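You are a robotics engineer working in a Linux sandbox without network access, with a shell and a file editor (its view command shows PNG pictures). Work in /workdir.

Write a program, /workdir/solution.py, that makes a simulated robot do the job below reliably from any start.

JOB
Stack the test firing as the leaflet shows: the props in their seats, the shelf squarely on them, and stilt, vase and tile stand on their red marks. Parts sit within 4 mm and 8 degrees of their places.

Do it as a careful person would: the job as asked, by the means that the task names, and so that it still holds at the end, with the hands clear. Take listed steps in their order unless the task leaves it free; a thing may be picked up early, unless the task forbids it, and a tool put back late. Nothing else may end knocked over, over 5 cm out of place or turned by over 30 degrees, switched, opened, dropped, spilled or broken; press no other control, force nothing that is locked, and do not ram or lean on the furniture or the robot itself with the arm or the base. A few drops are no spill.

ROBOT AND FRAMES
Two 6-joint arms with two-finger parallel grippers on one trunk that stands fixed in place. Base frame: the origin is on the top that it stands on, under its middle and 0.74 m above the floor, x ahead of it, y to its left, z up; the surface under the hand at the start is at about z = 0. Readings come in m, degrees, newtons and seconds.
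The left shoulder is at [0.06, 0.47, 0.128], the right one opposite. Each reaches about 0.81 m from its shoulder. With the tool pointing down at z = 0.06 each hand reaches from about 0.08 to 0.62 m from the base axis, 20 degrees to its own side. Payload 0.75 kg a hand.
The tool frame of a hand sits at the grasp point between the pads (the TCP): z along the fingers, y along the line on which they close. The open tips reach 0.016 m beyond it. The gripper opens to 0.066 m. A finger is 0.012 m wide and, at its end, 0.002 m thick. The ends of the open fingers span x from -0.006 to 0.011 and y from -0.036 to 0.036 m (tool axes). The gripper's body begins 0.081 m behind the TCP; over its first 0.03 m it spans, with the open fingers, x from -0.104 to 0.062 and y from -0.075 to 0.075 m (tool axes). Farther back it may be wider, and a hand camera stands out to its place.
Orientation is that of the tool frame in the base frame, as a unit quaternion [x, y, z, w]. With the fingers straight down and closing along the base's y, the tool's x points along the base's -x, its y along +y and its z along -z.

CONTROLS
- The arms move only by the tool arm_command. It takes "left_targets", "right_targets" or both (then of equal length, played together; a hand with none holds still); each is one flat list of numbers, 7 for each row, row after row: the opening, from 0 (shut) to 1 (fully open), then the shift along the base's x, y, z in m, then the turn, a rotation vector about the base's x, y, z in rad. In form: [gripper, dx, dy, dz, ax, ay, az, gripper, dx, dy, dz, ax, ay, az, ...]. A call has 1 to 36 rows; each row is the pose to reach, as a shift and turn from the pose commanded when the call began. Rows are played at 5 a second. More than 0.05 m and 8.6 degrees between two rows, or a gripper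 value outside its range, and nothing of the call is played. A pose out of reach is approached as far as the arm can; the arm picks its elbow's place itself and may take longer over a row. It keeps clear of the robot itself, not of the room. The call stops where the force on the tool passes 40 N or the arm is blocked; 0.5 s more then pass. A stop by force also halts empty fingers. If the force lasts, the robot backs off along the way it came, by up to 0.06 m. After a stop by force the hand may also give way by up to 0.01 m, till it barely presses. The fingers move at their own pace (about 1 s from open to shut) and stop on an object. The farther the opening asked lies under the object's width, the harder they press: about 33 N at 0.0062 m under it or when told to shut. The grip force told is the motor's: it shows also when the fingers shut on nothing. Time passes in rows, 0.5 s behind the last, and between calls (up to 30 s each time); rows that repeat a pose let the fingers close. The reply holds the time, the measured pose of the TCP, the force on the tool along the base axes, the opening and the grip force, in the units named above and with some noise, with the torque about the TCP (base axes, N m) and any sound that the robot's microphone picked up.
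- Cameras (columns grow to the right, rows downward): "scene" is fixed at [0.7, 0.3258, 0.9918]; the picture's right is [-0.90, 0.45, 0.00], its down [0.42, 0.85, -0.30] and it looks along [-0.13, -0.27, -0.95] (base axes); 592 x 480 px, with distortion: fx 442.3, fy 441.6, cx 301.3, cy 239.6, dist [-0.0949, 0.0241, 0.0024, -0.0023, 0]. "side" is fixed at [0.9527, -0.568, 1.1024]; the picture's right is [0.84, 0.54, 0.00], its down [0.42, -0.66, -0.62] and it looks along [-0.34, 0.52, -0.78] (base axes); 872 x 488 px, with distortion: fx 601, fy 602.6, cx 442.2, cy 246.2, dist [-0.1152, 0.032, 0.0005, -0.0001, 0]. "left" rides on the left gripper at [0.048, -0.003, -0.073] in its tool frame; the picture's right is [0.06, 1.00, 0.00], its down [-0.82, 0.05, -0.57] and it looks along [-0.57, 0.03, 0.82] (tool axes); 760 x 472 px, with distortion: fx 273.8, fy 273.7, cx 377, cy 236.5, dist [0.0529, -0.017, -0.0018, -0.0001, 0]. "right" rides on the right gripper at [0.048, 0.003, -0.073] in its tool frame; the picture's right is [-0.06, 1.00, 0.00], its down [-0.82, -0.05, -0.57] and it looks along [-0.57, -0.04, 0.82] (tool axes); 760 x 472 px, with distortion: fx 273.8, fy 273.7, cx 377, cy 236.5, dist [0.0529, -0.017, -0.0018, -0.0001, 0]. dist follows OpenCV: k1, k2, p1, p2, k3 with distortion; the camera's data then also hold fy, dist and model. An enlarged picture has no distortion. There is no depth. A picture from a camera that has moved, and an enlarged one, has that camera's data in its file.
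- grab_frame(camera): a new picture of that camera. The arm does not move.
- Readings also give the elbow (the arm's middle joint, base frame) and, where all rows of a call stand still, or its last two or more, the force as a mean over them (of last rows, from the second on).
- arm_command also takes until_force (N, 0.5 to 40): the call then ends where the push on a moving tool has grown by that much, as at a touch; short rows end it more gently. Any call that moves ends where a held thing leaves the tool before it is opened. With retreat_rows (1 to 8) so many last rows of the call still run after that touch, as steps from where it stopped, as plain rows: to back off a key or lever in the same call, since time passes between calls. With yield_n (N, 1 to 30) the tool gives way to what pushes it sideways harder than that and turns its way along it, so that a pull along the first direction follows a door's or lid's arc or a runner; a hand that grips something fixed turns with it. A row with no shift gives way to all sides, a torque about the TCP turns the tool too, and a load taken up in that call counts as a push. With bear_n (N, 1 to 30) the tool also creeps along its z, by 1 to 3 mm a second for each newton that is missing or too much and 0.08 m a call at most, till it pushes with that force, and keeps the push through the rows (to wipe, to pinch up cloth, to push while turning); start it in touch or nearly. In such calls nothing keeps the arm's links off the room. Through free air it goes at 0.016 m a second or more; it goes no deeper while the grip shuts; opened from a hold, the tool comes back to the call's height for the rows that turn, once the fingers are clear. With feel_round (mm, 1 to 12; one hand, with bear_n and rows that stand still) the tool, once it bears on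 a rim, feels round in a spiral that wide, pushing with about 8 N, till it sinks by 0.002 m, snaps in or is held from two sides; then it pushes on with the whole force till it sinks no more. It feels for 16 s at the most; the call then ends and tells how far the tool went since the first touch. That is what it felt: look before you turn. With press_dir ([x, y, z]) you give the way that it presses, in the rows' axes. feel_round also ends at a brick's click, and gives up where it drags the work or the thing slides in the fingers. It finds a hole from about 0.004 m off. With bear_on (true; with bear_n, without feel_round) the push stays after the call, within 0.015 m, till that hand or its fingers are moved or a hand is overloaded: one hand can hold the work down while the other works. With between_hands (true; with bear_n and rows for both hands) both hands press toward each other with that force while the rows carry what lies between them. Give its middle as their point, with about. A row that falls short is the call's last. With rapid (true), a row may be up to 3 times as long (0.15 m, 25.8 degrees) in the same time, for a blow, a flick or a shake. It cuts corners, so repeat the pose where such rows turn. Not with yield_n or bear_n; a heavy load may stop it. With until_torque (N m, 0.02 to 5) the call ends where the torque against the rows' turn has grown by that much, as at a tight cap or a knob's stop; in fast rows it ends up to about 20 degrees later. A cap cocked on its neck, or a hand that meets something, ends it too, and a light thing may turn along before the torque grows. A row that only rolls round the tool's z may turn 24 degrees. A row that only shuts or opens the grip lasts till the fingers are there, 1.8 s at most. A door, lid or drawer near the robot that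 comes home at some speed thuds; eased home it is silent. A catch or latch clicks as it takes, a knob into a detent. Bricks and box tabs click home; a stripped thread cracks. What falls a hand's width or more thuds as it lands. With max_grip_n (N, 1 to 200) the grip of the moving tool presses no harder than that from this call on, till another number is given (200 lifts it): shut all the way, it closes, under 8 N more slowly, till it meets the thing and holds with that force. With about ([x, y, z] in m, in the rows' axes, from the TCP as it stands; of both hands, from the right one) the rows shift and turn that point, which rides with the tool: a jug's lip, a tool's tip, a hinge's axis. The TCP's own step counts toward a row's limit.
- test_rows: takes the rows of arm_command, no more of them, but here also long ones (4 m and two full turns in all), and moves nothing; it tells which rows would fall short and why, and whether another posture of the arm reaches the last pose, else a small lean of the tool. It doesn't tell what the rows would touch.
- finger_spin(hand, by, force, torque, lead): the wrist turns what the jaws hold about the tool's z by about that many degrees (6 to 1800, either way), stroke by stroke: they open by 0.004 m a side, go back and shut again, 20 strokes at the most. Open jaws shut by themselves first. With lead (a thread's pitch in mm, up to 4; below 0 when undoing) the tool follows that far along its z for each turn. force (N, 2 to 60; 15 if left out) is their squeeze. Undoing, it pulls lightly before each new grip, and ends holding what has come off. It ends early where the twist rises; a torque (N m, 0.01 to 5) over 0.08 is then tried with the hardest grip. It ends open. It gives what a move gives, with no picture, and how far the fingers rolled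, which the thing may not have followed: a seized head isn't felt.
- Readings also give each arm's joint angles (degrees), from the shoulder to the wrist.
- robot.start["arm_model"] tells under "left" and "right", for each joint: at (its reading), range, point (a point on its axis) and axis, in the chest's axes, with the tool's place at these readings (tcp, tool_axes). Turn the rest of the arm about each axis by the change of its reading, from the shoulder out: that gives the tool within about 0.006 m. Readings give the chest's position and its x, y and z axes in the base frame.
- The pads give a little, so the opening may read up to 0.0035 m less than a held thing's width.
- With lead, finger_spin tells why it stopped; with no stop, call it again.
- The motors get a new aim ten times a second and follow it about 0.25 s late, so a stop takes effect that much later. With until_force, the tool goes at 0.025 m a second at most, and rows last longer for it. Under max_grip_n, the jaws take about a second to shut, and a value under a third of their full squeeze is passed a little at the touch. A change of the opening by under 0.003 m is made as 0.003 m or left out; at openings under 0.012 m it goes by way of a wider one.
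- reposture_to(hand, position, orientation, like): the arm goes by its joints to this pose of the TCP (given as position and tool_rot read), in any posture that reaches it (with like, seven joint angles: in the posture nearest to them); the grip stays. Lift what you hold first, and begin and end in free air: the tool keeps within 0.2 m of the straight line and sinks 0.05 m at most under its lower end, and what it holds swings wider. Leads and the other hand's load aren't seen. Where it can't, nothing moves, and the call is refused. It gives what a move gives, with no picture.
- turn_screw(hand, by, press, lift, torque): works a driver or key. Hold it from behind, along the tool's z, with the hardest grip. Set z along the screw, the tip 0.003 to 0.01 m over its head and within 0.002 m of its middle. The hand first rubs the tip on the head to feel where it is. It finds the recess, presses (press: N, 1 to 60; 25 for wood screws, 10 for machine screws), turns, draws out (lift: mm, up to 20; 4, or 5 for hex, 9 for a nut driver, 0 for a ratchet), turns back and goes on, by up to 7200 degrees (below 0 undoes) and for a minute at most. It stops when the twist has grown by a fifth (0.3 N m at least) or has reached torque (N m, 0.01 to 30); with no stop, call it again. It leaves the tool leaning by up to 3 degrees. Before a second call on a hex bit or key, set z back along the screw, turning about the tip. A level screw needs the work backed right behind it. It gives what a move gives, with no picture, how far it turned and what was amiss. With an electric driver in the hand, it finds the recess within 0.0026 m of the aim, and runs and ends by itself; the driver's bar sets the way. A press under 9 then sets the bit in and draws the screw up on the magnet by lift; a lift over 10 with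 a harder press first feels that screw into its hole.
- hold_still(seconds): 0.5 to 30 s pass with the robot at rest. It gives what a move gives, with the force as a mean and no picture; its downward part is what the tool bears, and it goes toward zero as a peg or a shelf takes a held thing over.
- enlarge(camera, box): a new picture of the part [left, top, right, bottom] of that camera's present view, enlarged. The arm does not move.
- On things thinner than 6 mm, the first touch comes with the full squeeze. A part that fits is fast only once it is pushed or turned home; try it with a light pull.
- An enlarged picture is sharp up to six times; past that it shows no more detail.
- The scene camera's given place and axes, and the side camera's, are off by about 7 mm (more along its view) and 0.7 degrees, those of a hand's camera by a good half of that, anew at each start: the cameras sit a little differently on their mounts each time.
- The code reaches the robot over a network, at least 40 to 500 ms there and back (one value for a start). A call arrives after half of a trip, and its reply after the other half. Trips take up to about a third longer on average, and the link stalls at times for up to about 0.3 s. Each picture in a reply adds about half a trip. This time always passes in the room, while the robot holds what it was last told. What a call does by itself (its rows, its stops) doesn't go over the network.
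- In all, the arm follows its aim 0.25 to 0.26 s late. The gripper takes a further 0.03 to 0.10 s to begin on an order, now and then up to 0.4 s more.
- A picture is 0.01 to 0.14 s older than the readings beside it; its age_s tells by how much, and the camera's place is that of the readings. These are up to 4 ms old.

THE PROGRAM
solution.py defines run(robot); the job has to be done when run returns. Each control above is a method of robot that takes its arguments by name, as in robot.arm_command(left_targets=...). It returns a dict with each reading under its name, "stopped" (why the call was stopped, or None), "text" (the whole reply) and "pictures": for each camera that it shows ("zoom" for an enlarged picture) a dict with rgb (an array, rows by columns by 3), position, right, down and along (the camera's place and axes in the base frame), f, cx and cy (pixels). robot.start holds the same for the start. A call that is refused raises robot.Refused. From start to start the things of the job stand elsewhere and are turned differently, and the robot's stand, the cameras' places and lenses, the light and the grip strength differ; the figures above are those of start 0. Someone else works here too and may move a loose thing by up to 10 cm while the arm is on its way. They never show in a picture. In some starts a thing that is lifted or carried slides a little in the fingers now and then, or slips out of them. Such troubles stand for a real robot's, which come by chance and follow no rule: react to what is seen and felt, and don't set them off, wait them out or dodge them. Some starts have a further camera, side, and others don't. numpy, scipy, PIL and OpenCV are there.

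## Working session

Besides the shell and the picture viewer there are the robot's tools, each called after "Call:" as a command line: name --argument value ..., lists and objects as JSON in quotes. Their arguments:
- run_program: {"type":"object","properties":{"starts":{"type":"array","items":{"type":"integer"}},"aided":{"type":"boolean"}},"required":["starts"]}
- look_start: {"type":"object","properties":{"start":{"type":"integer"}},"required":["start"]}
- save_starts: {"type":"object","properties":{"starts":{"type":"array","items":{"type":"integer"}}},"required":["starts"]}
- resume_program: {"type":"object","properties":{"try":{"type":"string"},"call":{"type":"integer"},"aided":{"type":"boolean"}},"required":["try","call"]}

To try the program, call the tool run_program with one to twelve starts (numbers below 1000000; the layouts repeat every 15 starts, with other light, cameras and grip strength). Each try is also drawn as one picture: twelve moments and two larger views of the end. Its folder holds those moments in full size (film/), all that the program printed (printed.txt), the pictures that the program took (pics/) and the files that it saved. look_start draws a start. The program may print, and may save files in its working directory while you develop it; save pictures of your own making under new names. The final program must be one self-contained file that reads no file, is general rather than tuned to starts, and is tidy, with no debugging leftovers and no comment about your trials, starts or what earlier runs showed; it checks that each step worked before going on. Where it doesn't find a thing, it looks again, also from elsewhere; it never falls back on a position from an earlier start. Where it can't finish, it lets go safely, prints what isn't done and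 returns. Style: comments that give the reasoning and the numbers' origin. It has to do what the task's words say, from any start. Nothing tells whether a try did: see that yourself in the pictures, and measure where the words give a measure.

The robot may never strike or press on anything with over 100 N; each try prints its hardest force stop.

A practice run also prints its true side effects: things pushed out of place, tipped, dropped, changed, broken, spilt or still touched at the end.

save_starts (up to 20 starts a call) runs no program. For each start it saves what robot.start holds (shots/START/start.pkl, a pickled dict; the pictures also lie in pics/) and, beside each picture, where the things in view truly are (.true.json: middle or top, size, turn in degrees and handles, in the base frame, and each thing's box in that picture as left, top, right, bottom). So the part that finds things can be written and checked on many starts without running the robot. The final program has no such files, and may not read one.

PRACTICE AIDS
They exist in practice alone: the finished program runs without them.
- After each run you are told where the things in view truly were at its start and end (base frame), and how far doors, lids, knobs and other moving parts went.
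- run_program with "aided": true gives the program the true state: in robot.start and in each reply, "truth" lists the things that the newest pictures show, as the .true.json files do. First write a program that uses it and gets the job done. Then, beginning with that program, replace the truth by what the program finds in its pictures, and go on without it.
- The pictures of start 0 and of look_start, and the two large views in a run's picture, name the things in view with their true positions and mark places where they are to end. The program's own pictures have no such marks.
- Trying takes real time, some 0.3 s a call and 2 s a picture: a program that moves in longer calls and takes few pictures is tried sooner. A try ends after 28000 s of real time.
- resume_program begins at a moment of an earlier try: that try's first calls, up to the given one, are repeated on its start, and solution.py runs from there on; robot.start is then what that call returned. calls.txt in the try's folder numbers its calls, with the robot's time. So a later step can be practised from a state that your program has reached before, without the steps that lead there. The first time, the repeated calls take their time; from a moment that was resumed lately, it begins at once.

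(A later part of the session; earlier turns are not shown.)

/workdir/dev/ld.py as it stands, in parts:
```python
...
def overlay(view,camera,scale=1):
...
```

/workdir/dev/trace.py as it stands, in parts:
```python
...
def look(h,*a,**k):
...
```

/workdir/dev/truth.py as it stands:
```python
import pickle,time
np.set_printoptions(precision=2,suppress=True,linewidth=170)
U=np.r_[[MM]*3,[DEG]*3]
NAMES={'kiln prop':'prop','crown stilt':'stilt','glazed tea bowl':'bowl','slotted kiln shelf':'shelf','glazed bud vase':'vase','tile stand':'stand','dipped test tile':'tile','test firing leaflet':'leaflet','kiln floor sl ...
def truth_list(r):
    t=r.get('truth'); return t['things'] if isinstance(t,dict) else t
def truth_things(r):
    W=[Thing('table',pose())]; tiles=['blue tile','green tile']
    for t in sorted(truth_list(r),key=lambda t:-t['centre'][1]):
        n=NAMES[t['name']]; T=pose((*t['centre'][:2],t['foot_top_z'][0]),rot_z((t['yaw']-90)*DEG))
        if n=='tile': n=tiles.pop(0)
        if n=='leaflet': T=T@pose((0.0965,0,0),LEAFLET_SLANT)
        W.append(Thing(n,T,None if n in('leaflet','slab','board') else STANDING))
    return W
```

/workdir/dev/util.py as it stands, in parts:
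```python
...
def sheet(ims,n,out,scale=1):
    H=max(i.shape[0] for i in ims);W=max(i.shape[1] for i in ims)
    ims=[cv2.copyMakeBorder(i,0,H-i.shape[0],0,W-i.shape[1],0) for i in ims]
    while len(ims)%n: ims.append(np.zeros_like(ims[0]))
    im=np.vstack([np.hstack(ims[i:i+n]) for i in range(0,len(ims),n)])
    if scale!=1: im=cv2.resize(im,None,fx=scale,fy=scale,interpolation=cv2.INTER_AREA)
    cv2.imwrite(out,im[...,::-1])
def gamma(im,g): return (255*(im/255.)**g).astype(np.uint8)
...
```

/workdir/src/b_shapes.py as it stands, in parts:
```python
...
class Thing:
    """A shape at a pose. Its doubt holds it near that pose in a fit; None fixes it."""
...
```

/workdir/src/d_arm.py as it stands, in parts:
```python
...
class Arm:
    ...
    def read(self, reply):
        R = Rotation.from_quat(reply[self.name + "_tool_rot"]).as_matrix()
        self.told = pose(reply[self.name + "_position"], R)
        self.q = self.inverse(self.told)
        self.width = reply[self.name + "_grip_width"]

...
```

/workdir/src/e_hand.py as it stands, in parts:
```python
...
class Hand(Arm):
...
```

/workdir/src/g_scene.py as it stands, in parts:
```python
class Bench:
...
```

```bash
cd /workdir; sed -i 's/  */ /g; s/\[ /[/g' runs/019_start0/trace.txt; sed -n 1,135p runs/019_start0/trace.txt | cut -c1-250
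```

```text
 travel left [20.94 20.41 66.05 3.65 102.87 21.46] miss [0.2 -3.1 -3.5 0.08 0.55 -0.35] w 66.0 F [-1.3 -0.5 0. ]
 look#0 t22 l sh 0.97 corr [0.98 -0.83 -0.78 2.01 -1.6 -1.77] cpu 0.3 
 travel left [29.49 31.37 55.39 2.63 93.93 31.46] miss [-0.9 -1.57 -0.93 0.07 0.01 -0.2 ] w 66.0 F [-4.5 3.1 -1.5]
 look#1 t26 l sh 0.90 corr [-0.5 0.64 -0.53 0.07 -0.19 0.06] cpu 0.2 
 travel left [-17.74 -18.34 107.16 0. 91.18 -17.74] miss [-0.7 0. 0.9 0.11 -0.11 0.11] w 66.0 F [1.2 -0.2 1. ]
 travel right [20.94 20.41 66.05 3.65 102.87 21.46] miss [-0.9 -0.3 -1.4 -0.07 0.44 0.47] w 66.0 F [-4.6 -1.5 -3.3]
 look#2 t39 r sh 0.90 corr [0.17 2.9 -0.22 0.46 -2.34 -1.2 ] cpu 0.3 
 travel right [30.21 32.9 53.02 0.25 96.49 29.15] miss [-2.03 -0.95 0.23 -0.29 0.06 -0.28] w 66.0 F [-6.6 -4.1 -3.4]
 look#3 t43 r sh 0.99 corr [-1.48 0.13 -0.85 0.03 -0.27 0.11] cpu 0.1 
 travel right [-17.74 -18.34 107.16 0. 91.18 -17.74] miss [0.2 -0.7 0.8 -0.11 -0.34 -0.34] w 66.0 F [1.4 -0.5 1.2]
CARRY stilt left cost 2.9 tilt 0 w 42 call 16 t 50
 fingers 60 -> 60.0 moved [-0.1 0. -0.4 0.11 0. -0.11] F [-0.6 -0.2 -1.1]
 travel left [23.07 39.43 61.18 2.69 80.21 69.77] miss [-0.34 0.74 -0.52 0.32 0.05 -0.27] w 60.0 F [-4.2 1.8 -0.2]
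 look#4 t60 l sh 0.91 corr [1.19 0.96 -0.48 0.12 -0.03 0. ] cpu 0.1 | stilt 155 0.86 p [540.76 250.67 12. ] lean 0.0 est-true [0.76 0.67 0. ] yaw 0.0 tilt 0 
 slide [-0.6 -1.21 -22.07 -0.43 -0.03 0.46] miss [-1. -0.25 0.61 -0.09 -0.03 -0.02] F [-4.8 1.7 0.2]
 look#5 t63 l sh 0.90 corr [0.52 0.53 -0. -0. 0. -0.01] cpu 0.1 | stilt 179 0.87 p [540.93 250.61 12. ] lean 0.0 est-true [0.93 0.61 0. ] yaw 0.1 tilt 0 
 slide [0.65 -0.34 -12.61 0.09 0.02 0.11] miss [-0.97 0.76 0.98 0.06 0.18 -0.03] F [-8.3 3.7 -1.3]
 look#6 t65 l sh 0.86 corr [-0.01 -0.09 0.05 -0.06 0.05 0.03] cpu 0.2 | stilt 197 0.83 p [540.99 250.77 12. ] lean 0.0 est-true [0.99 0.77 -0. ] yaw 0.0 tilt 0 
 slide [1.04 -0.52 -1.04 0.01 -0.23 -0.09] miss [0.72 -0.12 -1.17 -0.01 0.23 0.09] F [-2.7 2. 0. ]
 look#7 t67 l sh 0.86 corr [0.27 -0.13 0.12 -0.05 -0.03 0.02] cpu 0.1 | stilt 196 0.83 p [541. 250.92 12. ] lean 0.0 est-true [1. 0.92 -0. ] yaw 0.0 tilt 0 
 slide [-0.98 0.4 1.05 0.06 -0.21 -0.1 ] miss [2.25 -1.14 -1.04 -0.29 -0.13 0.09] F [6.4 -2.3 1.4]
 look#8 t69 l sh 0.85 corr [-0.39 0.09 -0.15 0.04 0.1 -0.04] cpu 0.1 | stilt 201 0.81 p [541.1 250.65 12. ] lean 0.0 est-true [1.1 0.65 -0. ] yaw 0.4 tilt 0 
 slide [-1.77 0.79 1.19 0.25 0.03 0.3 ] miss [-0.1 -1.43 -2.84 0.09 -0.03 0.16] F [9.6 -4.5 2.2]
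 look#9 t70 l sh 0.88 corr [0.05 -0.01 0.17 -0.02 0.01 0. ] cpu 0.1 | stilt 197 0.85 p [541.02 250.56 12. ] lean 0.0 est-true [1.02 0.56 -0. ] yaw 0.2 tilt 0 
 slide [-0.02 1.34 2.67 -0.07 0.01 -0.35] miss [-0.08 -1.04 -2.58 -0.03 -0.06 0.34] F [5.6 -2.5 -0.1]
 look#10 t72 l sh 0.86 corr [-0.03 -0.03 0. 0.01 0.02 -0.02] cpu 0.1 | stilt 198 0.83 p [541.03 250.55 12. ] lean 0.0 est-true [1.02 0.55 -0. ] yaw 0.1 tilt 0 
 slide [0.12 1.06 2.58 0.03 0.03 -0.42] miss [-0.32 0.47 -1.8 0.01 0.24 -0.03] F [-2.8 0.6 -0.4]
 look#11 t74 l sh 0.86 corr [0.05 0.09 0.06 0.01 0.01 -0.01] cpu 0.1 | stilt 198 0.82 p [541.01 250.47 12. ] lean 0.0 est-true [1.01 0.47 -0. ] yaw 0.3 tilt 0 
 slide [0.24 -0.64 1.74 -0.02 -0.25 0.26] miss [0.74 0.01 -1.23 -0.11 -0.05 -0.05] F [0.1 0.4 -0.6]
 fingers 0 -> 41.1 moved [-0.4 0.2 0.2 0.06 0.15 -0. ] F [-0.4 -0.5 -0.3]
 look#12 t78 l sh 0.81 corr [-0.01 0. -0.06 0.01 0. -0.01] cpu 0.1 | stilt 198 0.75 p [540.95 250.24 11.92] lean 1.0 est-true [0.9 1.13 -0.08] yaw 1.0 tilt 0 dg [0.21 -0.13 0.02 -0.35 -0.88 0.28] 
 slide [0. 0. 22. 0. 0. 0.] miss [-1.03 0.51 -2.98 0.11 0.39 0.04] F [-4.5 2.1 -2.6]
 look#13 t81 l sh 0.79 corr [0.05 0.01 -0.51 0.04 0.03 -0.01] cpu 0.1 | stilt 200 0.72 p [539.81 250.82 30.45] lean 1.3 est-true [0.83 0.66 -0.55] yaw 0.5 tilt 1 dg [0. 0.03 -0.01 -0.3 -0.1 0.49] 
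 PUT call 38
 travel left [43.54 41.52 54.2 1.6 84.28 -148.69] miss [2.32 0.92 -0.46 0. -0.04 0.25] w 41.1 F [6.6 -6.2 0.2]
 look#14 t94 l sh 0.82 corr [1.67 -0.44 -0.89 0.52 0.3 0.01] cpu 0.2 | stilt 201 0.63 p [456.15 90. 63.24] lean 0.7 est-true [0.2 -0.07 0.24] yaw 0.2 tilt 1 dg [-0.04 -0.01 -0.05 0.08 -0.24 0.13] LOW shelf:21:0.29
 slide [-3.28 0.19 0.72 -0.58 -0.42 -0.18] miss [-0.6 -1.06 -3.46 0.16 -0. -0.15] F [8.3 -7.5 0.6]
 look#15 t96 l sh 0.85 corr [0.09 -0.03 -0.07 -0.03 0.07 -0.01] cpu 0.2 | stilt 201 0.63 p [452.5 88.94 60.5 ] lean 0.3 est-true [-0.49 -0.1 -0.5 ] yaw -0.0 tilt 1 dg [0.03 -0.01 -0.04 0.17 -0.08 -0.15] 
 slide [0.47 1.16 -14.51 -0.31 -0.1 0. ] miss [-1.08 -0.32 1.01 0.04 0.01 -0.02] F [7. -6.2 0.2]
 look#16 t98 l sh 0.81 corr [-0.04 0.24 0.06 0.03 -0.04 -0.04] cpu 0.2 | stilt 202 0.52 p [451.99 89.94 47.17] lean 0.4 est-true [-0.05 -0.09 0.17] yaw -0.3 tilt 2 dg [0.1 -0.02 -0.09 0.18 0.27 0.27] 
 slide [1.11 0.1 -1.15 -0.18 0.34 0.34] miss [-1.53 -0.67 1.16 -0.24 0.05 -0.1 ] F [4.1 -2.9 -0.6]
 look#17 t100 l sh 0.82 corr [-0.23 0.08 -0.01 0.03 0.01 0.01] cpu 0.2 | stilt 199 0.53 p [451.26 89.34 47.2 ] lean 0.2 est-true [0.25 0.35 0.2 ] yaw 0.1 tilt 1 dg [0.04 -0.01 -0.05 0.13 0.13 -0.15] 
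 slide [1.77 0.63 -1.19 0.12 0.1 -0.06] miss [-2.27 0.38 1.39 0.02 0.11 0.07] F [-3.8 4.5 -1.6]
 look#18 t102 l sh 0.81 corr [-0.02 -0.06 0.18 0.02 -0.03 0.02] cpu 0.1 | stilt 200 0.52 p [450.67 90.34 47.55] lean 0.2 est-true [-0.32 0.34 -0.45] yaw 0.3 tilt 1 dg [-0.02 -0. 0.01 -0.03 -0.07 -0.19] 
 slide [2.29 -0.32 -1.56 -0.02 -0.16 -0.28] miss [-1.29 1.74 1.87 0.16 0.27 -0.06] F [-6.7 6. -2.2]
 look#19 t104 l sh 0.81 corr [0.16 0.03 -0.23 0.01 -0.02 -0.07] cpu 0.1 | stilt 200 0.52 p [451.79 91.85 47.63] lean 0.3 est-true [-0.18 -0.19 -0.37] yaw 1.1 tilt 1 dg [-0. -0.03 -0.01 0.11 0.01 -0.26] 
 slide [1.14 -1.75 -1.64 -0.27 -0.21 -0.13] miss [0.33 -0.67 1.41 -0.47 -0.17 -0.01] F [4.8 -4.4 -0.4]
 look#20 t106 l sh 0.81 corr [-0.27 0.03 0.13 0.04 0.02 -0.01] cpu 0.2 | stilt 201 0.53 p [453.09 89.22 47.53] lean 0.5 est-true [0.08 0.27 -0.47] yaw 1.0 tilt 2 dg [-0.02 0.02 0.03 -0.04 -0.05 -0.02] 
 slide [-0.06 0.64 -1.52 0.45 0.09 0.01] miss [-1.3 1.15 0.56 0.15 0.19 -0.11] F [-0.3 1. -0.6]
 look#21 t108 l sh 0.81 corr [0.29 -0.35 -0.26 -0.09 -0.05 0.07] cpu 0.2 | stilt 200 0.53 p [451.96 90.83 46.31] lean 0.1 est-true [-0.03 -0.18 0.31] yaw 1.2 tilt 1 dg [0.01 -0.01 -0.02 -0.01 0.04 -0.21] 
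 slide [1.01 -0.8 -0.32 -0.03 -0.11 -0.17] miss [-0.42 0.1 0.12 -0.09 0.01 -0.06] F [-0.2 0.3 -0.6]
 slide [0.42 -0.1 -5.62 0.09 -0.01 0.06] miss [0.09 0.08 1.33 0.02 -0. -0.08] F [-0.9 0.3 0.1]
 look#22 t112 l sh 0.81 corr [-0.31 0.18 0.19 0.03 0.04 0.04] cpu 0.2 | stilt 201 0.53 p [452.78 90.27 42.07] lean 0.6 est-true [-0.15 0.24 0.07] yaw 0.8 tilt 0 dg [0.01 -0. -0.05 0.02 -0.56 0.17] 
 fingers 60 -> 60.3 moved [-0.3 0.2 0.2 0.13 0.1 -0. ] F [-3.3 5. -1.4]
 slide [-0.56 0.05 35. 0. 0. 0. ] miss [0.77 -0.72 -1.12 -0.23 -0.02 0.15] F [5.9 -5.4 0.2]
 look#23 t116 l sh 0.86 corr [0.11 -0.08 -0.09 0.03 0.01 -0.1 ] cpu 0.1 | stilt 158 0.68 p [453.12 90.2 42.06] lean 0.3 est-true [0.08 0.2 0.06] yaw -0.4 tilt 0 
CARRY bowl left cost 0.0 tilt -10 w 57 call 61 t 116
 fingers 66 -> 66.0 moved [-0.5 0.5 0.3 0.14 0.21 -0.12] F [0.1 -0.5 -0.7]
 travel left [12.17 42. 53.87 4.97 94.11 14.1 ] miss [1.37 -1.09 -0.8 -0.04 -0.28 0.08] w 66.0 F [8.5 -2.5 1.9]
 look#24 t129 l sh 0.99 corr [1.59 0.39 0.65 -0.43 -0.22 -0.1 ] cpu 0.1 | bowl 164 1.00 p [540.58 345.97 12.01] lean 0.0 est-true [0.58 0.97 0.01] yaw 0.0 tilt 0 
 slide [-4.16 0.77 -0.26 0.63 0.76 -0.04] miss [-1.01 -0.62 0.07 0.27 0.39 -0.02] F [0.7 -0.2 -0.4]
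 look#25 t131 l sh 0.99 corr [0.26 0.31 -0.16 -0.08 0.01 -0.01] cpu 0.1 | bowl 159 1.00 p [540.68 346.03 12.02] lean 0.0 est-true [0.67 1.03 0.02] yaw -0.0 tilt 0 
 slide [-3.15 0.36 -22.56 -0.19 -0.4 0.03] miss [-0.02 0.28 -2.19 0.01 -0.03 0.01] F [10.8 -3.6 0.5]
 look#26 t134 l sh 0.96 corr [0.08 0.38 0.02 0.09 0.01 -0.03] cpu 0.1 | bowl 190 0.96 p [540.85 346.31 12.02] lean 0.0 est-true [0.85 1.31 0.02] yaw -0.0 tilt 0 
 slide [-1.96 -0.38 -9.64 -0.1 0.02 0.02] miss [-2.33 0.21 -2.73 -0.03 0.34 -0.1 ] F [-0.3 0. -1.4]
 look#27 t136 l sh 0.99 corr [0.08 -0.01 0.2 0.01 -0.02 0.02] cpu 0.1 | bowl 208 0.99 p [540.87 346.25 12.02] lean 0.0 est-true [0.87 1.25 0.02] yaw -0.0 tilt 0 
 slide [2.27 -0.25 2.54 0.02 -0.33 0.08] miss [0.11 -0.05 -0.41 -0.12 -0.25 -0.07] F [9.8 -1.5 0.2]
 look#28 t138 l sh 0.99 corr [-0.08 0.12 -0.23 0.04 0.03 -0. ] cpu 0.1 | bowl 208 0.99 p [540.83 346.29 12.02] lean 0.0 est-true [0.83 1.29 0.02] yaw 0.0 tilt 0 
 fingers 0 -> 54.6 moved [-1. 0.7 0. 0.22 0.35 -0.03] F [4.8 -1.6 0.6]
 look#29 t140 l sh 0.92 corr [0.12 -0.21 0.16 -0.02 -0.04 -0.01] cpu 0.1 | bowl 205 0.91 p [540.73 346.63 12.11] lean 0.3 est-true [0.72 1.71 0.11] yaw 0.0 tilt 0 dg [0.24 0.55 0.11 0.24 0.01 0.04] 
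 slide [0. 0. 22. 0. 0. 0.] miss [0.82 -0.12 -0.6 -0.1 0.01 -0.18] F [10.5 -2.9 0.4]
 look#30 t142 l sh 0.90 corr [-0.17 -0.17 0. -0.03 0.04 0.02] cpu 0.1 | bowl 205 0.89 p [541.22 346.24 33.45] lean 0.5 est-true [0.29 1.39 0.45] yaw -0.0 tilt 0 dg [0.12 -0.03 0.08 0.07 0.22 0.01] 
 PUT call 77
 travel left [44.66 32.09 65.67 -1.39 73.47 -153.96] miss [-0.03 1.27 0.45 0.1 0.24 -0.01] w 54.6 F [1.6 -1.5 -1.8]
 look#31 t154 l sh 0.88 corr [-1.12 0.32 -0.96 0.34 0.25 0.04] cpu 0.2 | bowl 205 0.93 p [450.62 92.08 77. ] lean 0.5 est-true [0.69 -0.07 -0. ] yaw -0.0 tilt 1 dg [-0.01 0.06 -0.01 -0.15 0.01 -0.03] LOW leaflet:59:0.00
 slide [2.09 -1.59 1.01 -0.48 -0.55 -0.09] miss [-0.32 -0.54 0.4 -0.09 0.05 0.14] F [3.4 -2. -0.7]
 look#32 t156 l sh 0.88 corr [-0. -0.26 0.16 -0.03 0. -0.07] cpu 0.2 | bowl 205 0.96 p [452.65 89.31 78.6 ] lean 0.2 est-true [0.59 0.36 -0.4 ] yaw -0.0 tilt 0 dg [-0.03 0.04 0.01 -0.08 -0.05 -0.01] LOW leaflet:59:0.02
 slide [0.31 0.79 -18.55 0.17 -0.13 -0.08] miss [-0.26 0.99 1.83 0.1 -0.15 -0.02] F [3.4 -2.4 0.6]
 look#33 t158 l sh 0.90 corr [-0.05 -0.02 -0.19 0.01 0.04 0.02] cpu 0.2 | bowl 205 0.97 p [452.8 91.21 61.68] lean 0.4 est-true [-0.33 0.18 -0.32] yaw 0.0 tilt 0 dg [-0. 0.02 0.02 -0.03 -0.01 -0.01] LOW leaflet:57:0.00
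 slide [0.3 -0.96 -1.62 -0.08 0.09 0. ] miss [-0.49 1.17 1.62 0.21 -0. 0.01] F [-5. 4.4 -1.7]
 look#34 t160 l sh 0.90 corr [-0.21 0.22 -0.07 0.05 0.05 -0.01] cpu 0.2 | bowl 205 0.97 p [452.3 91.72 61.58] lean 0.3 est-true [0.22 -0.34 -0.42] yaw -0.0 tilt 0 dg [0. 0.03 0.01 -0.07 0.01 -0.01] LOW leaflet:56:0.02
 slide [0.7 -1.41 -1.54 -0.19 -0.06 -0. ] miss [-0.5 0.79 -0.28 0.09 0.08 -0.13] F [-3.2 3.9 -0.9]
 look#35 t162 l sh 0.89 corr [0.35 0.12 0.17 -0.01 -0.04 0.09] cpu 0.2 | bowl 205 0.97 p [452.86 91.15 59.93] lean 0.3 est-true [0.78 0.13 -0.07] yaw -0.0 tilt 0 dg [0. 0. 0.02 -0.01 0. -0. ] LOW leaflet:57:0.00
 slide [0.15 -0.91 0.13 -0.07 -0.04 0.04] miss [-0.64 -0.31 -0.01 0.05 -0.08 -0.04] F [-0.6 0.5 -1.4]
 look#36 t164 l sh 0.90 corr [-0.09 0.02 0.01 0. 0.02 0. ] cpu 0.2 | bowl 205 0.97 p [452.37 89.91 60.07] lean 0.4 est-true [0.24 -0.1 0.07] yaw 0.0 tilt 0 dg [0.03 0.01 0. -0.02 0.05 -0. ] LOW leaflet:57:0.04
 slide [0.73 0.29 -0.01 -0.01 0.09 0.04] miss [-0.82 0.02 -0.01 0.03 0.02 -0.04] F [-3.5 3.4 -1.1]
 look#37 t166 l sh 0.90 corr [0.04 0.1 -0. 0.02 0. 0.02] cpu 0.1 | bowl 205 0.97 p [452.24 90.33 60.03] lean 0.3 est-true [0.15 0.32 0.03] yaw 0.0 tilt 0 dg [0. 0.02 0.02 -0.04 0.01 -0.01] LOW leaflet:57:0.00
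 slide [0.78 -0.13 0.03 -0.01 -0.03 0.02] miss [0.02 0.34 -0.43 0.13 0.12 0.11] F [-1.5 2.3 -1.9]
 look#38 t168 l sh 0.89 corr [-0.03 -0.32 0.02 -0.03 -0.02 -0.04] cpu 0.2 | bowl 205 0.97 p [452.97 90.3 59.62] lean 0.2 est-true [-0.09 0.25 -0.38] yaw 0.0 tilt 0 dg [-0.01 -0. 0.01 0.01 -0.03 0. ] LOW leaflet:57:0.00
 slide [0. -0.02 -5.08 -0.13 -0.12 -0.07] miss [0.68 -1.35 1.86 -0.4 -0.14 0.1 ] F [-2.4 2. -1.2]
 look#39 t170 l sh 0.90 corr [-0.3 0.33 -0.18 0.11 0.05 -0.07] cpu 0.2 | bowl 205 0.97 p [453.42 89.02 56.28] lean 0.3 est-true [0.34 0.09 0.28] yaw -0.0 tilt 0 dg [-0.06 -0. -0.05 0.01 -0.15 0. ] LOW leaflet:57:0.02
 fingers 66 -> 65.7 moved [0.4 -0.3 0.2 -0.13 -0.09 -0. ] F [0.7 -0.4 -0.5]
 slide [-5.88 2.49 34.41 0. 0. 0. ] miss [-0.01 -1.61 -1.55 -0.22 0.09 0.09] F [1. -1.7 -0.8]
 look#40 t175 l sh 0.92 corr [0.01 -0.16 -0.02 -0.01 0.02 -0.06] cpu 0.2 | bowl 160 1.00 p [453.24 89.17 56.26] lean 0.2 est-true [0.18 0.21 0.26] yaw 0.0 tilt 0 LOW leaflet:63:0.10
CARRY prop left cost 1.4 tilt 50 w 25 call 99 t 175
 fingers 43 -> 42.6 moved [-0.2 0.4 0.3 0.11 -0.02 0.01] F [3. -2.1 0. ]
 travel left [50.83 44.75 59.68 -15.76 27.39 25.41] miss [-0.46 -1.81 1.95 -0.18 -0.36 -0.37] w 42.6 F [2.8 -3.5 0.5]
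 look#41 t189 l sh 0.94 corr [-1.89 -0.97 -0.88 -0.28 0.28 -0.19] cpu 0.1 | prop 99 0.97 p [541.4 -82.81 12.01] lean 0.0 est-true [1.4 -1.81 0.01] yaw 0.0 tilt 0 
 slide [2.84 1.47 -2.54 0.79 0.24 0.59] miss [2.73 2.81 0.13 0. -0.1 0.44] F [0. 0. -0.9]
 look#42 t190 l sh 0.95 corr [-0.05 -0.09 0.08 -0.04 0.01 -0.06] cpu 0.1 | prop 100 0.99 p [541.48 -82.98 12.01] lean 0.0 est-true [1.48 -1.98 0.01] yaw 0.0 tilt 0 
 slide [-2.6 -2.9 -0.22 0.04 0.09 -0.38] miss [-0.35 0.95 -2. 0.24 0.24 0.03] F [-2.9 4.2 -1. ]
 look#43 t192 l sh 0.98 corr [0.12 0.06 0.12 0.01 -0.02 -0.02] cpu 0.1 | prop 99 1.00 p [541.58 -82.89 12.01] lean 0.0 est-true [1.58 -1.9 0.01] yaw 0.0 tilt 0 
 slide [13.83 -12.26 -12.9 -0.24 -0.23 -0.01] miss [1.57 0.87 1.22 0.08 -0.12 0.1 ] F [0.3 0.6 -0.5]
 look#44 t195 l sh 0.97 corr [-0.07 -0.31 -0.15 -0.03 0.01 -0.04] cpu 0.1 | prop 116 0.95 p [541.55 -82.9 12.02] lean 0.0 est-true [1.54 -1.9 0.02] yaw -0.0 tilt 0 
 slide [-1.53 -0.56 -1.07 -0.05 0.1 -0.06] miss [-0.21 -1.33 0.64 -0.34 0.04 -0.13] F [2.3 -2. 0.5]
 look#45 t197 l sh 0.97 corr [0.3 0.13 -0.39 0.01 -0. 0.01] cpu 0.1 | prop 116 0.99 p [541.65 -82.78 12.02] lean 0.0 est-true [1.65 -1.79 0.02] yaw -0.0 tilt 0 
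 slide [7.06 -4.58 -7.96 0.33 -0.03 0.12] miss [-0.19 1.04 0.12 -0.02 0.18 0.05] F [-7. 7.5 -0.3]
 look#46 t199 l sh 0.96 corr [-0.24 -0.43 0.27 -0.03 0.03 -0.04] cpu 0.1 | prop 123 0.97 p [541.57 -82.88 12.03] lean 0.0 est-true [1.57 -1.88 0.03] yaw 0.0 tilt 0 
 fingers 0 -> 24.6 moved [0.6 -0.4 1.8 -0.02 -0.09 0.26] F [-6.9 7.6 0.3]
 look#47 t201 l sh 0.88 corr [-0.05 -0.06 -0.43 -0.01 0.01 -0.01] cpu 0.1 | prop 123 0.72 p [540.65 -82.34 12.76] lean 1.2 est-true [1.31 -1.48 0.75] yaw -0.0 tilt 1 dg [-0.21 -0.08 -1.55 0.36 1.07 -0.44] 
 slide [0. 0. 22. 0. 0. 0.] miss [-0.11 1.03 -10.03 0.52 0.45 0. ] F [4.7 -4.3 -2. ]
 look#48 t204 l sh 0.93 corr [-0.06 0.22 -0.31 0.09 0.04 0.01] cpu 0.1 | prop 124 0.86 p [539.37 -79.96 24.85] lean 3.0 est-true [1.76 -1.84 0.81] yaw 0.0 tilt 1 dg [0.12 -0.01 -0.91 -0.02 1.1 0.02] 
 PUT call 117
 travel left [18.17 39.82 64.72 53.22 89.9 -107.01] miss [-1.06 -0.31 -0.21 -0.17 0.34 -0.14] w 24.6 F [-5.9 1.9 -2.1]
 look#49 t215 l sh 0.83 corr [-0.27 0.78 0.21 0.22 0.21 -0. ] cpu 0.2 | prop 127 0.87 p [475.43 154.29 60.27] lean 1.0 est-true [-0.5 0.73 0.27] yaw -0.0 tilt 2 dg [0.6 -0.06 -0.22 0.05 0.86 -0.06] 
 slide [1.41 -1.22 -14.36 -1.01 -0.13 0.2 ] miss [2.26 1.11 -0.85 0.33 0.04 0.31] F [5. -1.7 -0.8]
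 look#50 t218 l sh 0.78 corr [-0.11 0.09 -0.1 0.06 0. -0.05] cpu 0.1 | prop 128 0.88 p [479.23 153.86 44.93] lean 0.8 est-true [0.17 0.39 0.92] yaw -0.0 tilt 2 dg [0.23 -0.05 -0.18 0.06 0.46 -0.08] LOW leaflet:23:0.39
 slide [-2.09 -1. 0.98 -0.84 0.1 -0.26] miss [-0.13 0.25 -1.82 0.17 -0.07 0.12] F [3.6 -1.2 0. ]
 look#51 t219 l sh 0.78 corr [0.13 -0. 0.15 0.01 -0.02 0. ] cpu 0.1 | prop 126 0.88 p [477.11 152.34 44.24] lean 0.5 est-true [-0.07 0.11 0.24] yaw -0.0 tilt 3 dg [0. 0.04 0.1 -0.04 0.3 0.06] LOW leaflet:23:0.30
 slide [0.23 0.08 1.69 -0.41 0.31 -0.12] miss [-0.24 -0.91 -0.72 0.2 -0.25 0.11] F [4.5 -1.8 -0.9]
 look#52 t221 l sh 0.79 corr [0.09 0.24 0.18 -0.02 0.01 -0.02] cpu 0.2 | prop 126 0.87 p [477.11 151.47 45.41] lean 0.3 est-true [-0.02 0.38 0.41] yaw -0.0 tilt 3 dg [-0.01 0.01 0.03 0.01 -0.01 -0.01] LOW leaflet:22:0.32
 slide [0.14 0.69 0.55 -0.17 0.23 -0.09] miss [-0.17 -0.42 -0.27 -0.07 -0.13 -0. ] F [-1.1 0. -1.1]
 look#53 t223 l sh 0.78 corr [0.01 0.01 0.03 0.04 0. 0.02] cpu 0.2 | prop 126 0.87 p [476.98 151.57 45.72] lean 0.2 est-true [-0.13 0.52 0.72] yaw 0.0 tilt 3 dg [0.03 -0.01 0. 0.01 0.15 -0.01] LOW leaflet:23:0.30
 slide [0.23 0.53 -9.25 -0.1 0.19 -0.01] miss [-0.38 0.23 5.51 -0.47 -0.03 -0.04] F [-3.5 1.4 2.3]
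 look#54 t226 l sh 0.74 corr [0.19 0.01 -0.25 -0.01 -0.04 -0. ] cpu 0.2 | prop 130 0.75 p [478.24 153.45 41.77] lean 0.9 est-true [0.74 1.42 0.76] yaw 0.0 tilt 4 dg [1.31 0.34 -1.72 -0.26 0.87 0.38] LOW leaflet:22:0.27
 slide [-0.31 -1.39 4.18 -0.05 0.9 0.04] miss [-0.82 -0.4 0.26 0.05 -0.08 -0.22] F [-5.7 1.5 -0.7]
 look#55 t228 l sh 0.80 corr [-0.15 -0.03 0.08 0.02 -0.03 -0.02] cpu 0.2 | prop 127 0.84 p [475.08 150.39 46.42] lean 0.3 est-true [0.2 0.29 0.42] yaw 0.0 tilt 4 dg [-1.01 -0.27 1.26 0.2 -0.06 -0.28] LOW leaflet:21:0.19
 slide [1.66 1.81 -0.43 -0.18 -0.22 0.24] miss [-0.8 -1.64 -0.08 -0.06 0.03 -0.04] F [-0.5 -0.1 -1.4]
 look#56 t230 l sh 0.80 corr [-0.1 -0.06 -0.08 0.02 0.04 0.03] cpu 0.2 | prop 127 0.87 p [475.82 149.92 45.88] lean 0.6 est-true [0.02 0.16 0.88] yaw 0.0 tilt 5 dg [-0.25 -0.01 0.3 0.03 -0.48 -0.05] 
 slide [0.81 1.63 0.2 0.43 -0.35 0.01] miss [0.92 -0.91 -0.57 -0.15 -0.03 0.35] F [6.9 -2.5 -0.8]
 look#57 t232 l sh 0.78 corr [-0.15 0.13 -0.19 0.01 0.01 -0.05] cpu 0.2 | prop 126 0.90 p [477.77 150.98 45.19] lean 0.3 est-true [-0.19 0.14 0.19] yaw -0.0 tilt 4 dg [-0. -0.03 0.11 0. -0.16 -0.01] 
 slide [-0.8 0.71 0.84 0.28 -0.06 -0.3 ] miss [0.86 0.12 -0.62 -0.04 -0.15 -0.01] F [4.1 -1.7 0.2]
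 look#58 t233 l sh 0.78 corr [0.09 0.06 0.26 -0. -0.01 0.01] cpu 0.2 | prop 127 0.89 p [478.13 152.11 45.69] lean 0.2 est-true [0.05 0.21 0.69] yaw 0.0 tilt 4 dg [-0.06 0.02 -0.01 -0.03 -0.14 0.04] 
 slide [-0.98 -0.31 0.32 0.19 0.14 -0. ] miss [-0.73 0.13 -0.81 0.02 0.1 0.06] F [-1.3 1.6 -1.3]
 look#59 t235 l sh 0.77 corr [0.19 0.07 -0.1 -0.03 -0.04 0.03] cpu 0.2 | prop 126 0.87 p [476.4 152.11 45.09] lean 0.2 est-true [-0.52 0.18 1.09] yaw 0.0 tilt 4 dg [-0.03 0.01 0.06 0.02 -0.14 -0.02] LOW leaflet:23:0.26
```

View /workdir/runs/019_start0/film.png

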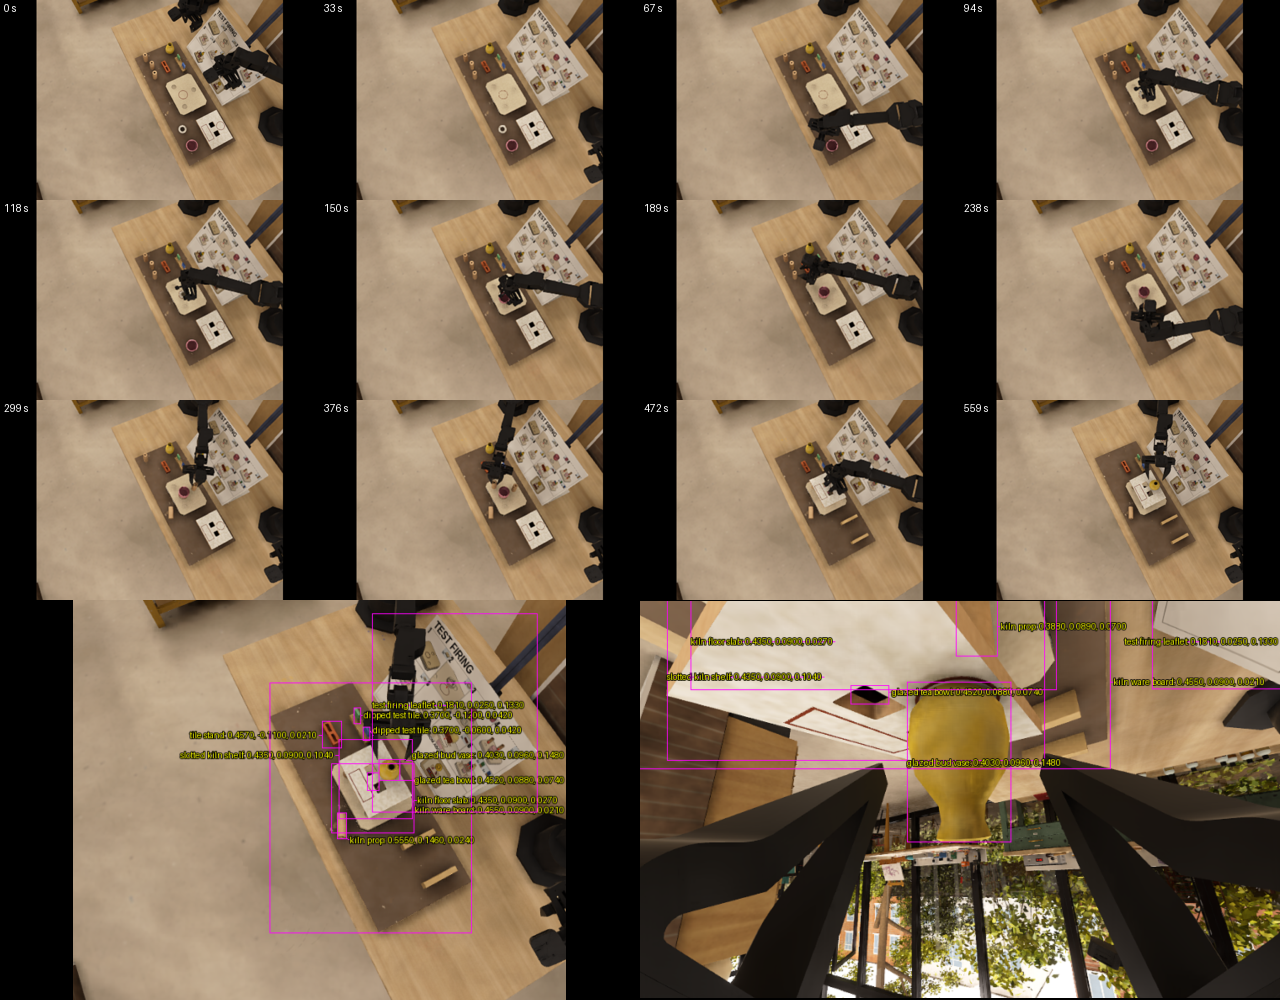

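```bash
cd /workdir/dev; cat >> ld.py <<'E'
exec(open('/workdir/dev/truth.py').read())
_start=pickle.load(open('/workdir/shots/3/start.pkl','rb'))
def looks(run): return pickle.load(open(glob.glob(f'/workdir/runs/{run}*/looks.pkl')[0],'rb'))
def pic_of(st): return {**st['pic'],'rgb':cv2.imdecode(st['pic']['rgb'],1)[...,::-1].copy()}
def rebuild(st):
    class R:
        start=_start
        def grab_frame(camera): return {'pictures':{camera:pic_of(st)}}
    b=Bench(R); b.things=[Thing(n,T.copy(),d,None,r) for n,T,d,r in st['things']]
    h=Hand(R,st['hand'],b); h.error,h.error_cov,h.q,h.width,h.mount,h.grasp=st['error'].copy(),st['cov'].copy(),st['q'],st['width'],st['mount'],st['grasp']
    h.held=next((t for t in b.things if t.rides),None)
    return h
E
cat > show.py <<'E'
exec(open('/workdir/dev/ld.py').read())
L=looks(sys.argv[1]); ims=[]; crop=os.environ.get('CROP')
for k in map(int,sys.argv[2:]):
    h=rebuild(L[k])
    try:
        f=h.look(); sc=2 if crop else 1; f.picture.rgb=gamma(f.picture.rgb,0.75); im=overlay(f.edges,f.camera,sc)
        if crop: a,b,c,d=[int(x)*2 for x in crop.split(',')]; im=np.ascontiguousarray(im[b:d,a:c])
    except Trouble as e: im=pic_of(L[k])['rgb']; print(e)
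    cv2.putText(im,str(k),(5,20),0,0.7,(255,255,0),2); ims.append(im)
sheet(ims,int(os.environ.get('N',3 if crop else 2)),'/workdir/v/a.png')
E
CROP=250,60,510,440 python show.py 019 46 48 53; grep -E "CARRY|PUT" ../runs/019_start0/trace.txt; grep -E "look#(8[0-9]|9[0-9]|1[0-9][0-9]) " ../runs/019_start0/trace.txt | sed 's/ t[0-9]* . sh/ /; s/corr.*cpu [0-9.]* |//; s/dg.*//; s/LOW.*//' | awk 'NR%3==1'
```

```text
CARRY stilt left cost 2.9 tilt 0 w 42 call 16 t 50
 PUT call 38
CARRY bowl left cost 0.0 tilt -10 w 57 call 61 t 116
 PUT call 77
CARRY prop left cost 1.4 tilt 50 w 25 call 99 t 175
 PUT call 117
CARRY prop right cost 0.5 tilt 30 w 25 call 161 t 259
 PUT call 176
CARRY prop right cost 0.5 tilt 30 w 25 call 224 t 348
 PUT call 235
CARRY shelf left cost 0.0 tilt -10 w 24 call 255 t 394
 PUT call 275
CARRY vase right cost 1.2 tilt 50 w 53 call 330 t 494
 PUT call 354
 look#80  0.76  prop 119 0.83 p [389.71 87.72 44.69] lean 0.4 est-true [-0.29 -0.08 -0.31] yaw 0.0 tilt 1 
 look#83  0.77  prop 124 0.86 p [388.39 90.32 51.58] lean 0.2 est-true [-0.73 0.28 -0.42] yaw -0.0 tilt 0 
 look#86  0.73  prop 124 0.77 p [389.45 92. 47.5 ] lean 2.1 est-true [-0.14 0.01 -0.52] yaw 0.0 tilt 2 
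 look#89  0.71  prop 119 0.83 p [387.73 89.25 44.89] lean 0.2 est-true [-0.24 -0.65 -0.11] yaw -0.0 tilt 1 
 look#92  0.73  prop 120 0.81 p [388.73 90.37 40.81] lean 0.2 est-true [-0.37 -0.68 -0.19] yaw -0.0 tilt 0 
 look#95  0.75  prop 122 0.84 p [389.04 88.95 47.51] lean 0.3 est-true [-0.07 0.07 -0.49] yaw 0.0 tilt 1 
 look#98  0.75  prop 83 0.78 p [388.1 89.88 37.71] lean 0.5 est-true [-0.06 -0.33 -0.29] yaw 0.0 tilt 0 
 look#101  0.97  prop 124 0.96 p [541.33 -205.85 12.01] lean 0.0 est-true [1.32 -0.86 0.01] yaw -0.0 tilt 0 
 look#104  0.91  prop 125 0.86 p [475.59 29.43 59.01] lean 0.1 est-true [-0.4 0.38 0.01] yaw 0.0 tilt 1 
 look#107  0.90  prop 125 0.85 p [477.03 27.61 42.55] lean 0.3 est-true [0.08 -0.23 0.54] yaw -0.0 tilt 1 
 look#110  0.90  prop 126 0.88 p [476.72 27.01 44.08] lean 0.3 est-true [-0.23 0.16 0.08] yaw -0.0 tilt 0 
 look#113  0.98  shelf 341 0.97 p [399.87 325.24 42.05] lean 0.1 est-true [-0.14 0.24 0.05] yaw -0.1 tilt 0 
 look#116  0.99  shelf 403 0.98 p [399.63 325.52 42.05] lean 0.1 est-true [-0.38 0.52 0.05] yaw -0.1 tilt 0 
 look#119  0.99  shelf 337 0.99 p [399.8 325.49 42.2 ] lean 0.2 est-true [-0.19 0.49 0.2 ] yaw -0.1 tilt 0 
 look#122  0.93  shelf 337 0.98 p [434.71 90.1 122.9 ] lean 0.2 est-true [0.73 2.1 2.9 ] yaw 0.1 tilt 0 
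 look#125  0.90  shelf 337 0.98 p [434.92 90.39 105.82] lean 0.1 est-true [0.92 1.38 2.82] yaw 0.0 tilt 0 
 look#128  0.91  shelf 339 0.99 p [435.13 91.09 104.32] lean 0.2 est-true [1.14 1.08 2.32] yaw 0.1 tilt 0 
 look#131  0.91  shelf 338 0.99 p [434.2 90.69 104.38] lean 0.2 est-true [1.21 1.67 2.38] yaw -0.0 tilt 0 
 look#134  0.91  shelf 336 0.99 p [435.26 89.98 104.39] lean 0.2 est-true [0.27 0.97 2.39] yaw -0.1 tilt 0 
 look#137  0.89  shelf 335 0.95 p [435.54 90.09 104.54] lean 0.2 est-true [0.52 1.09 2.54] yaw -0.2 tilt 0 
 look#140  0.91  shelf 338 0.98 p [435.48 90.49 104.05] lean 0.6 est-true [0.53 1.51 2.05] yaw -0.1 tilt 1 
 look#143  0.92  shelf 338 1.00 p [434.14 89.91 105.34] lean 0.3 est-true [0.16 0.91 2.34] yaw 0.1 tilt 0 
 look#146  0.81  shelf 345 1.00 p [437.17 89.74 102. ] lean 10.5 est-true [2.66 0.51 2.92] yaw -1.0 tilt 11 
 look#149  0.77  vase 127 0.72 p [384.69 -200.75 12. ] lean 0.0 est-true [-0.31 -0.74 0. ] yaw 0.0 tilt 0 
 look#152  0.70  vase 142 0.63 p [384.94 -200.74 12. ] lean 0.0 est-true [-0.05 -0.74 -0. ] yaw -0.0 tilt 0 
 look#155  0.74  vase 143 0.73 p [384.76 -201.13 11.94] lean 0.2 est-true [-0.16 -1.08 -0.06] yaw 0.0 tilt 0 
 look#158  0.85  vase 144 0.97 p [397.29 90.99 117.58] lean 10.6 est-true [-1.27 -0.54 1.97] yaw -0.0 tilt 11 
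 look#161  0.84  vase 143 0.90 p [398.5 89.99 115.13] lean 10.2 est-true [-1.29 -0.71 1.58] yaw -0.0 tilt 11 
```

View /workdir/v/a.png

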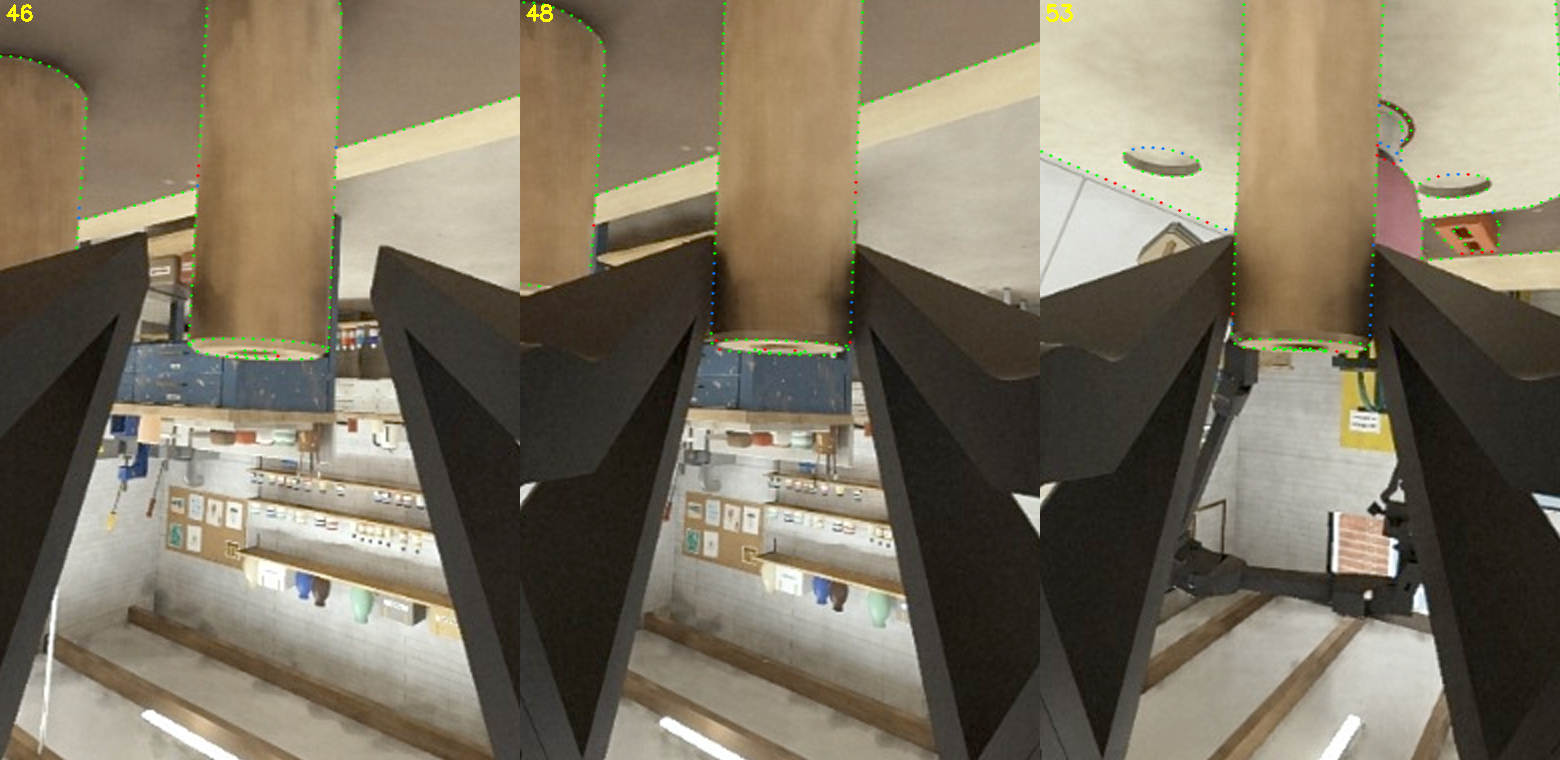

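```bash
cd /workdir/dev; python show.py 019 119 128 107 155; grep -E "look#(11[89]|12[0-3]) " -A1 ../runs/019_start0/trace.txt | cut -c1-220
```

```text
 look#118 t428 l sh 0.96 corr [0.18 0.02 0.03 -0.02 -0.05 0. ] cpu 0.2 | shelf 376 0.95 p [399.78 325.42 42.05] lean 0.1 est-true [-0.23 0.41 0.05] yaw -0.1 tilt 0 
 fingers 0 -> 23.7 moved [-0.1 -0.1 0.2 0. 0. 0. ] F [-1.5 0.6 -0.1]
 look#119 t430 l sh 0.99 corr [-0.21 -0.01 -0.09 0.01 0.03 -0.02] cpu 0.2 | shelf 337 0.99 p [399.8 325.49 42.2 ] lean 0.2 est-true [-0.19 0.49 0.2 ] yaw -0.1 tilt 0 dg [0.27 -0.08 -0.2 0.01 -0.22 0.03] 
 slide [0. 0. 22. 0. 0. 0.] miss [-2.63 1.98 -2.91 0.32 0.42 0.06] F [-2.4 2. -5.3]
 look#120 t432 l sh 0.99 corr [0.19 0.38 0.25 0. -0.02 0.08] cpu 0.1 | shelf 337 0.99 p [397.24 327.95 61.5 ] lean 0.7 est-true [0.29 0.92 0.5 ] yaw 0.0 tilt 1 dg [-0. 0. 0.01 0.01 -0.01 0. ] 
 PUT call 275
--
 look#121 t439 l sh 0.92 corr [-0.92 0.48 1.66 0.16 -0.06 -0.23] cpu 0.1 | shelf 337 0.97 p [431.35 90.25 124.44] lean 0.8 est-true [0.39 1.2 3.44] yaw -0.5 tilt 1 dg [0.01 0.01 0.01 0.02 -0. -0.03] 
 slide [3.52 -0.13 -0.49 -0.63 -0.44 0.49] miss [-0.37 -0.29 -0.97 -0.11 0.21 -0. ] F [1.7 -2.6 -2.5]
 look#122 t441 l sh 0.93 corr [0.14 0.39 -0.1 0.06 0.01 0.06] cpu 0.1 | shelf 337 0.98 p [434.71 90.1 122.9 ] lean 0.2 est-true [0.73 2.1 2.9 ] yaw 0.1 tilt 0 dg [0. -0. 0. 0. 0.01 0. ] 
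 slide [0.23 -0.11 -16.92 0.05 -0.21 -0.05] miss [0.78 -0.74 -1.52 0.11 -0.02 0.38] F [-0.3 -0.2 -3. ]
 look#123 t443 l sh 0.89 corr [-0.12 0.1 0.07 0.05 0.02 0.01] cpu 0.2 | shelf 337 0.97 p [435.65 89.45 104.54] lean 0.2 est-true [0.66 1.44 2.54] yaw -0.6 tilt 0 dg [-0.01 -0. 0.01 -0.01 -0.09 -0.01] 
 slide [-0.68 0.63 1.45 -0.14 -0.09 -0.4 ] miss [0.27 -0.55 -1.2 -0.16 -0.02 0.01] F [6. -7.5 1.8]
```

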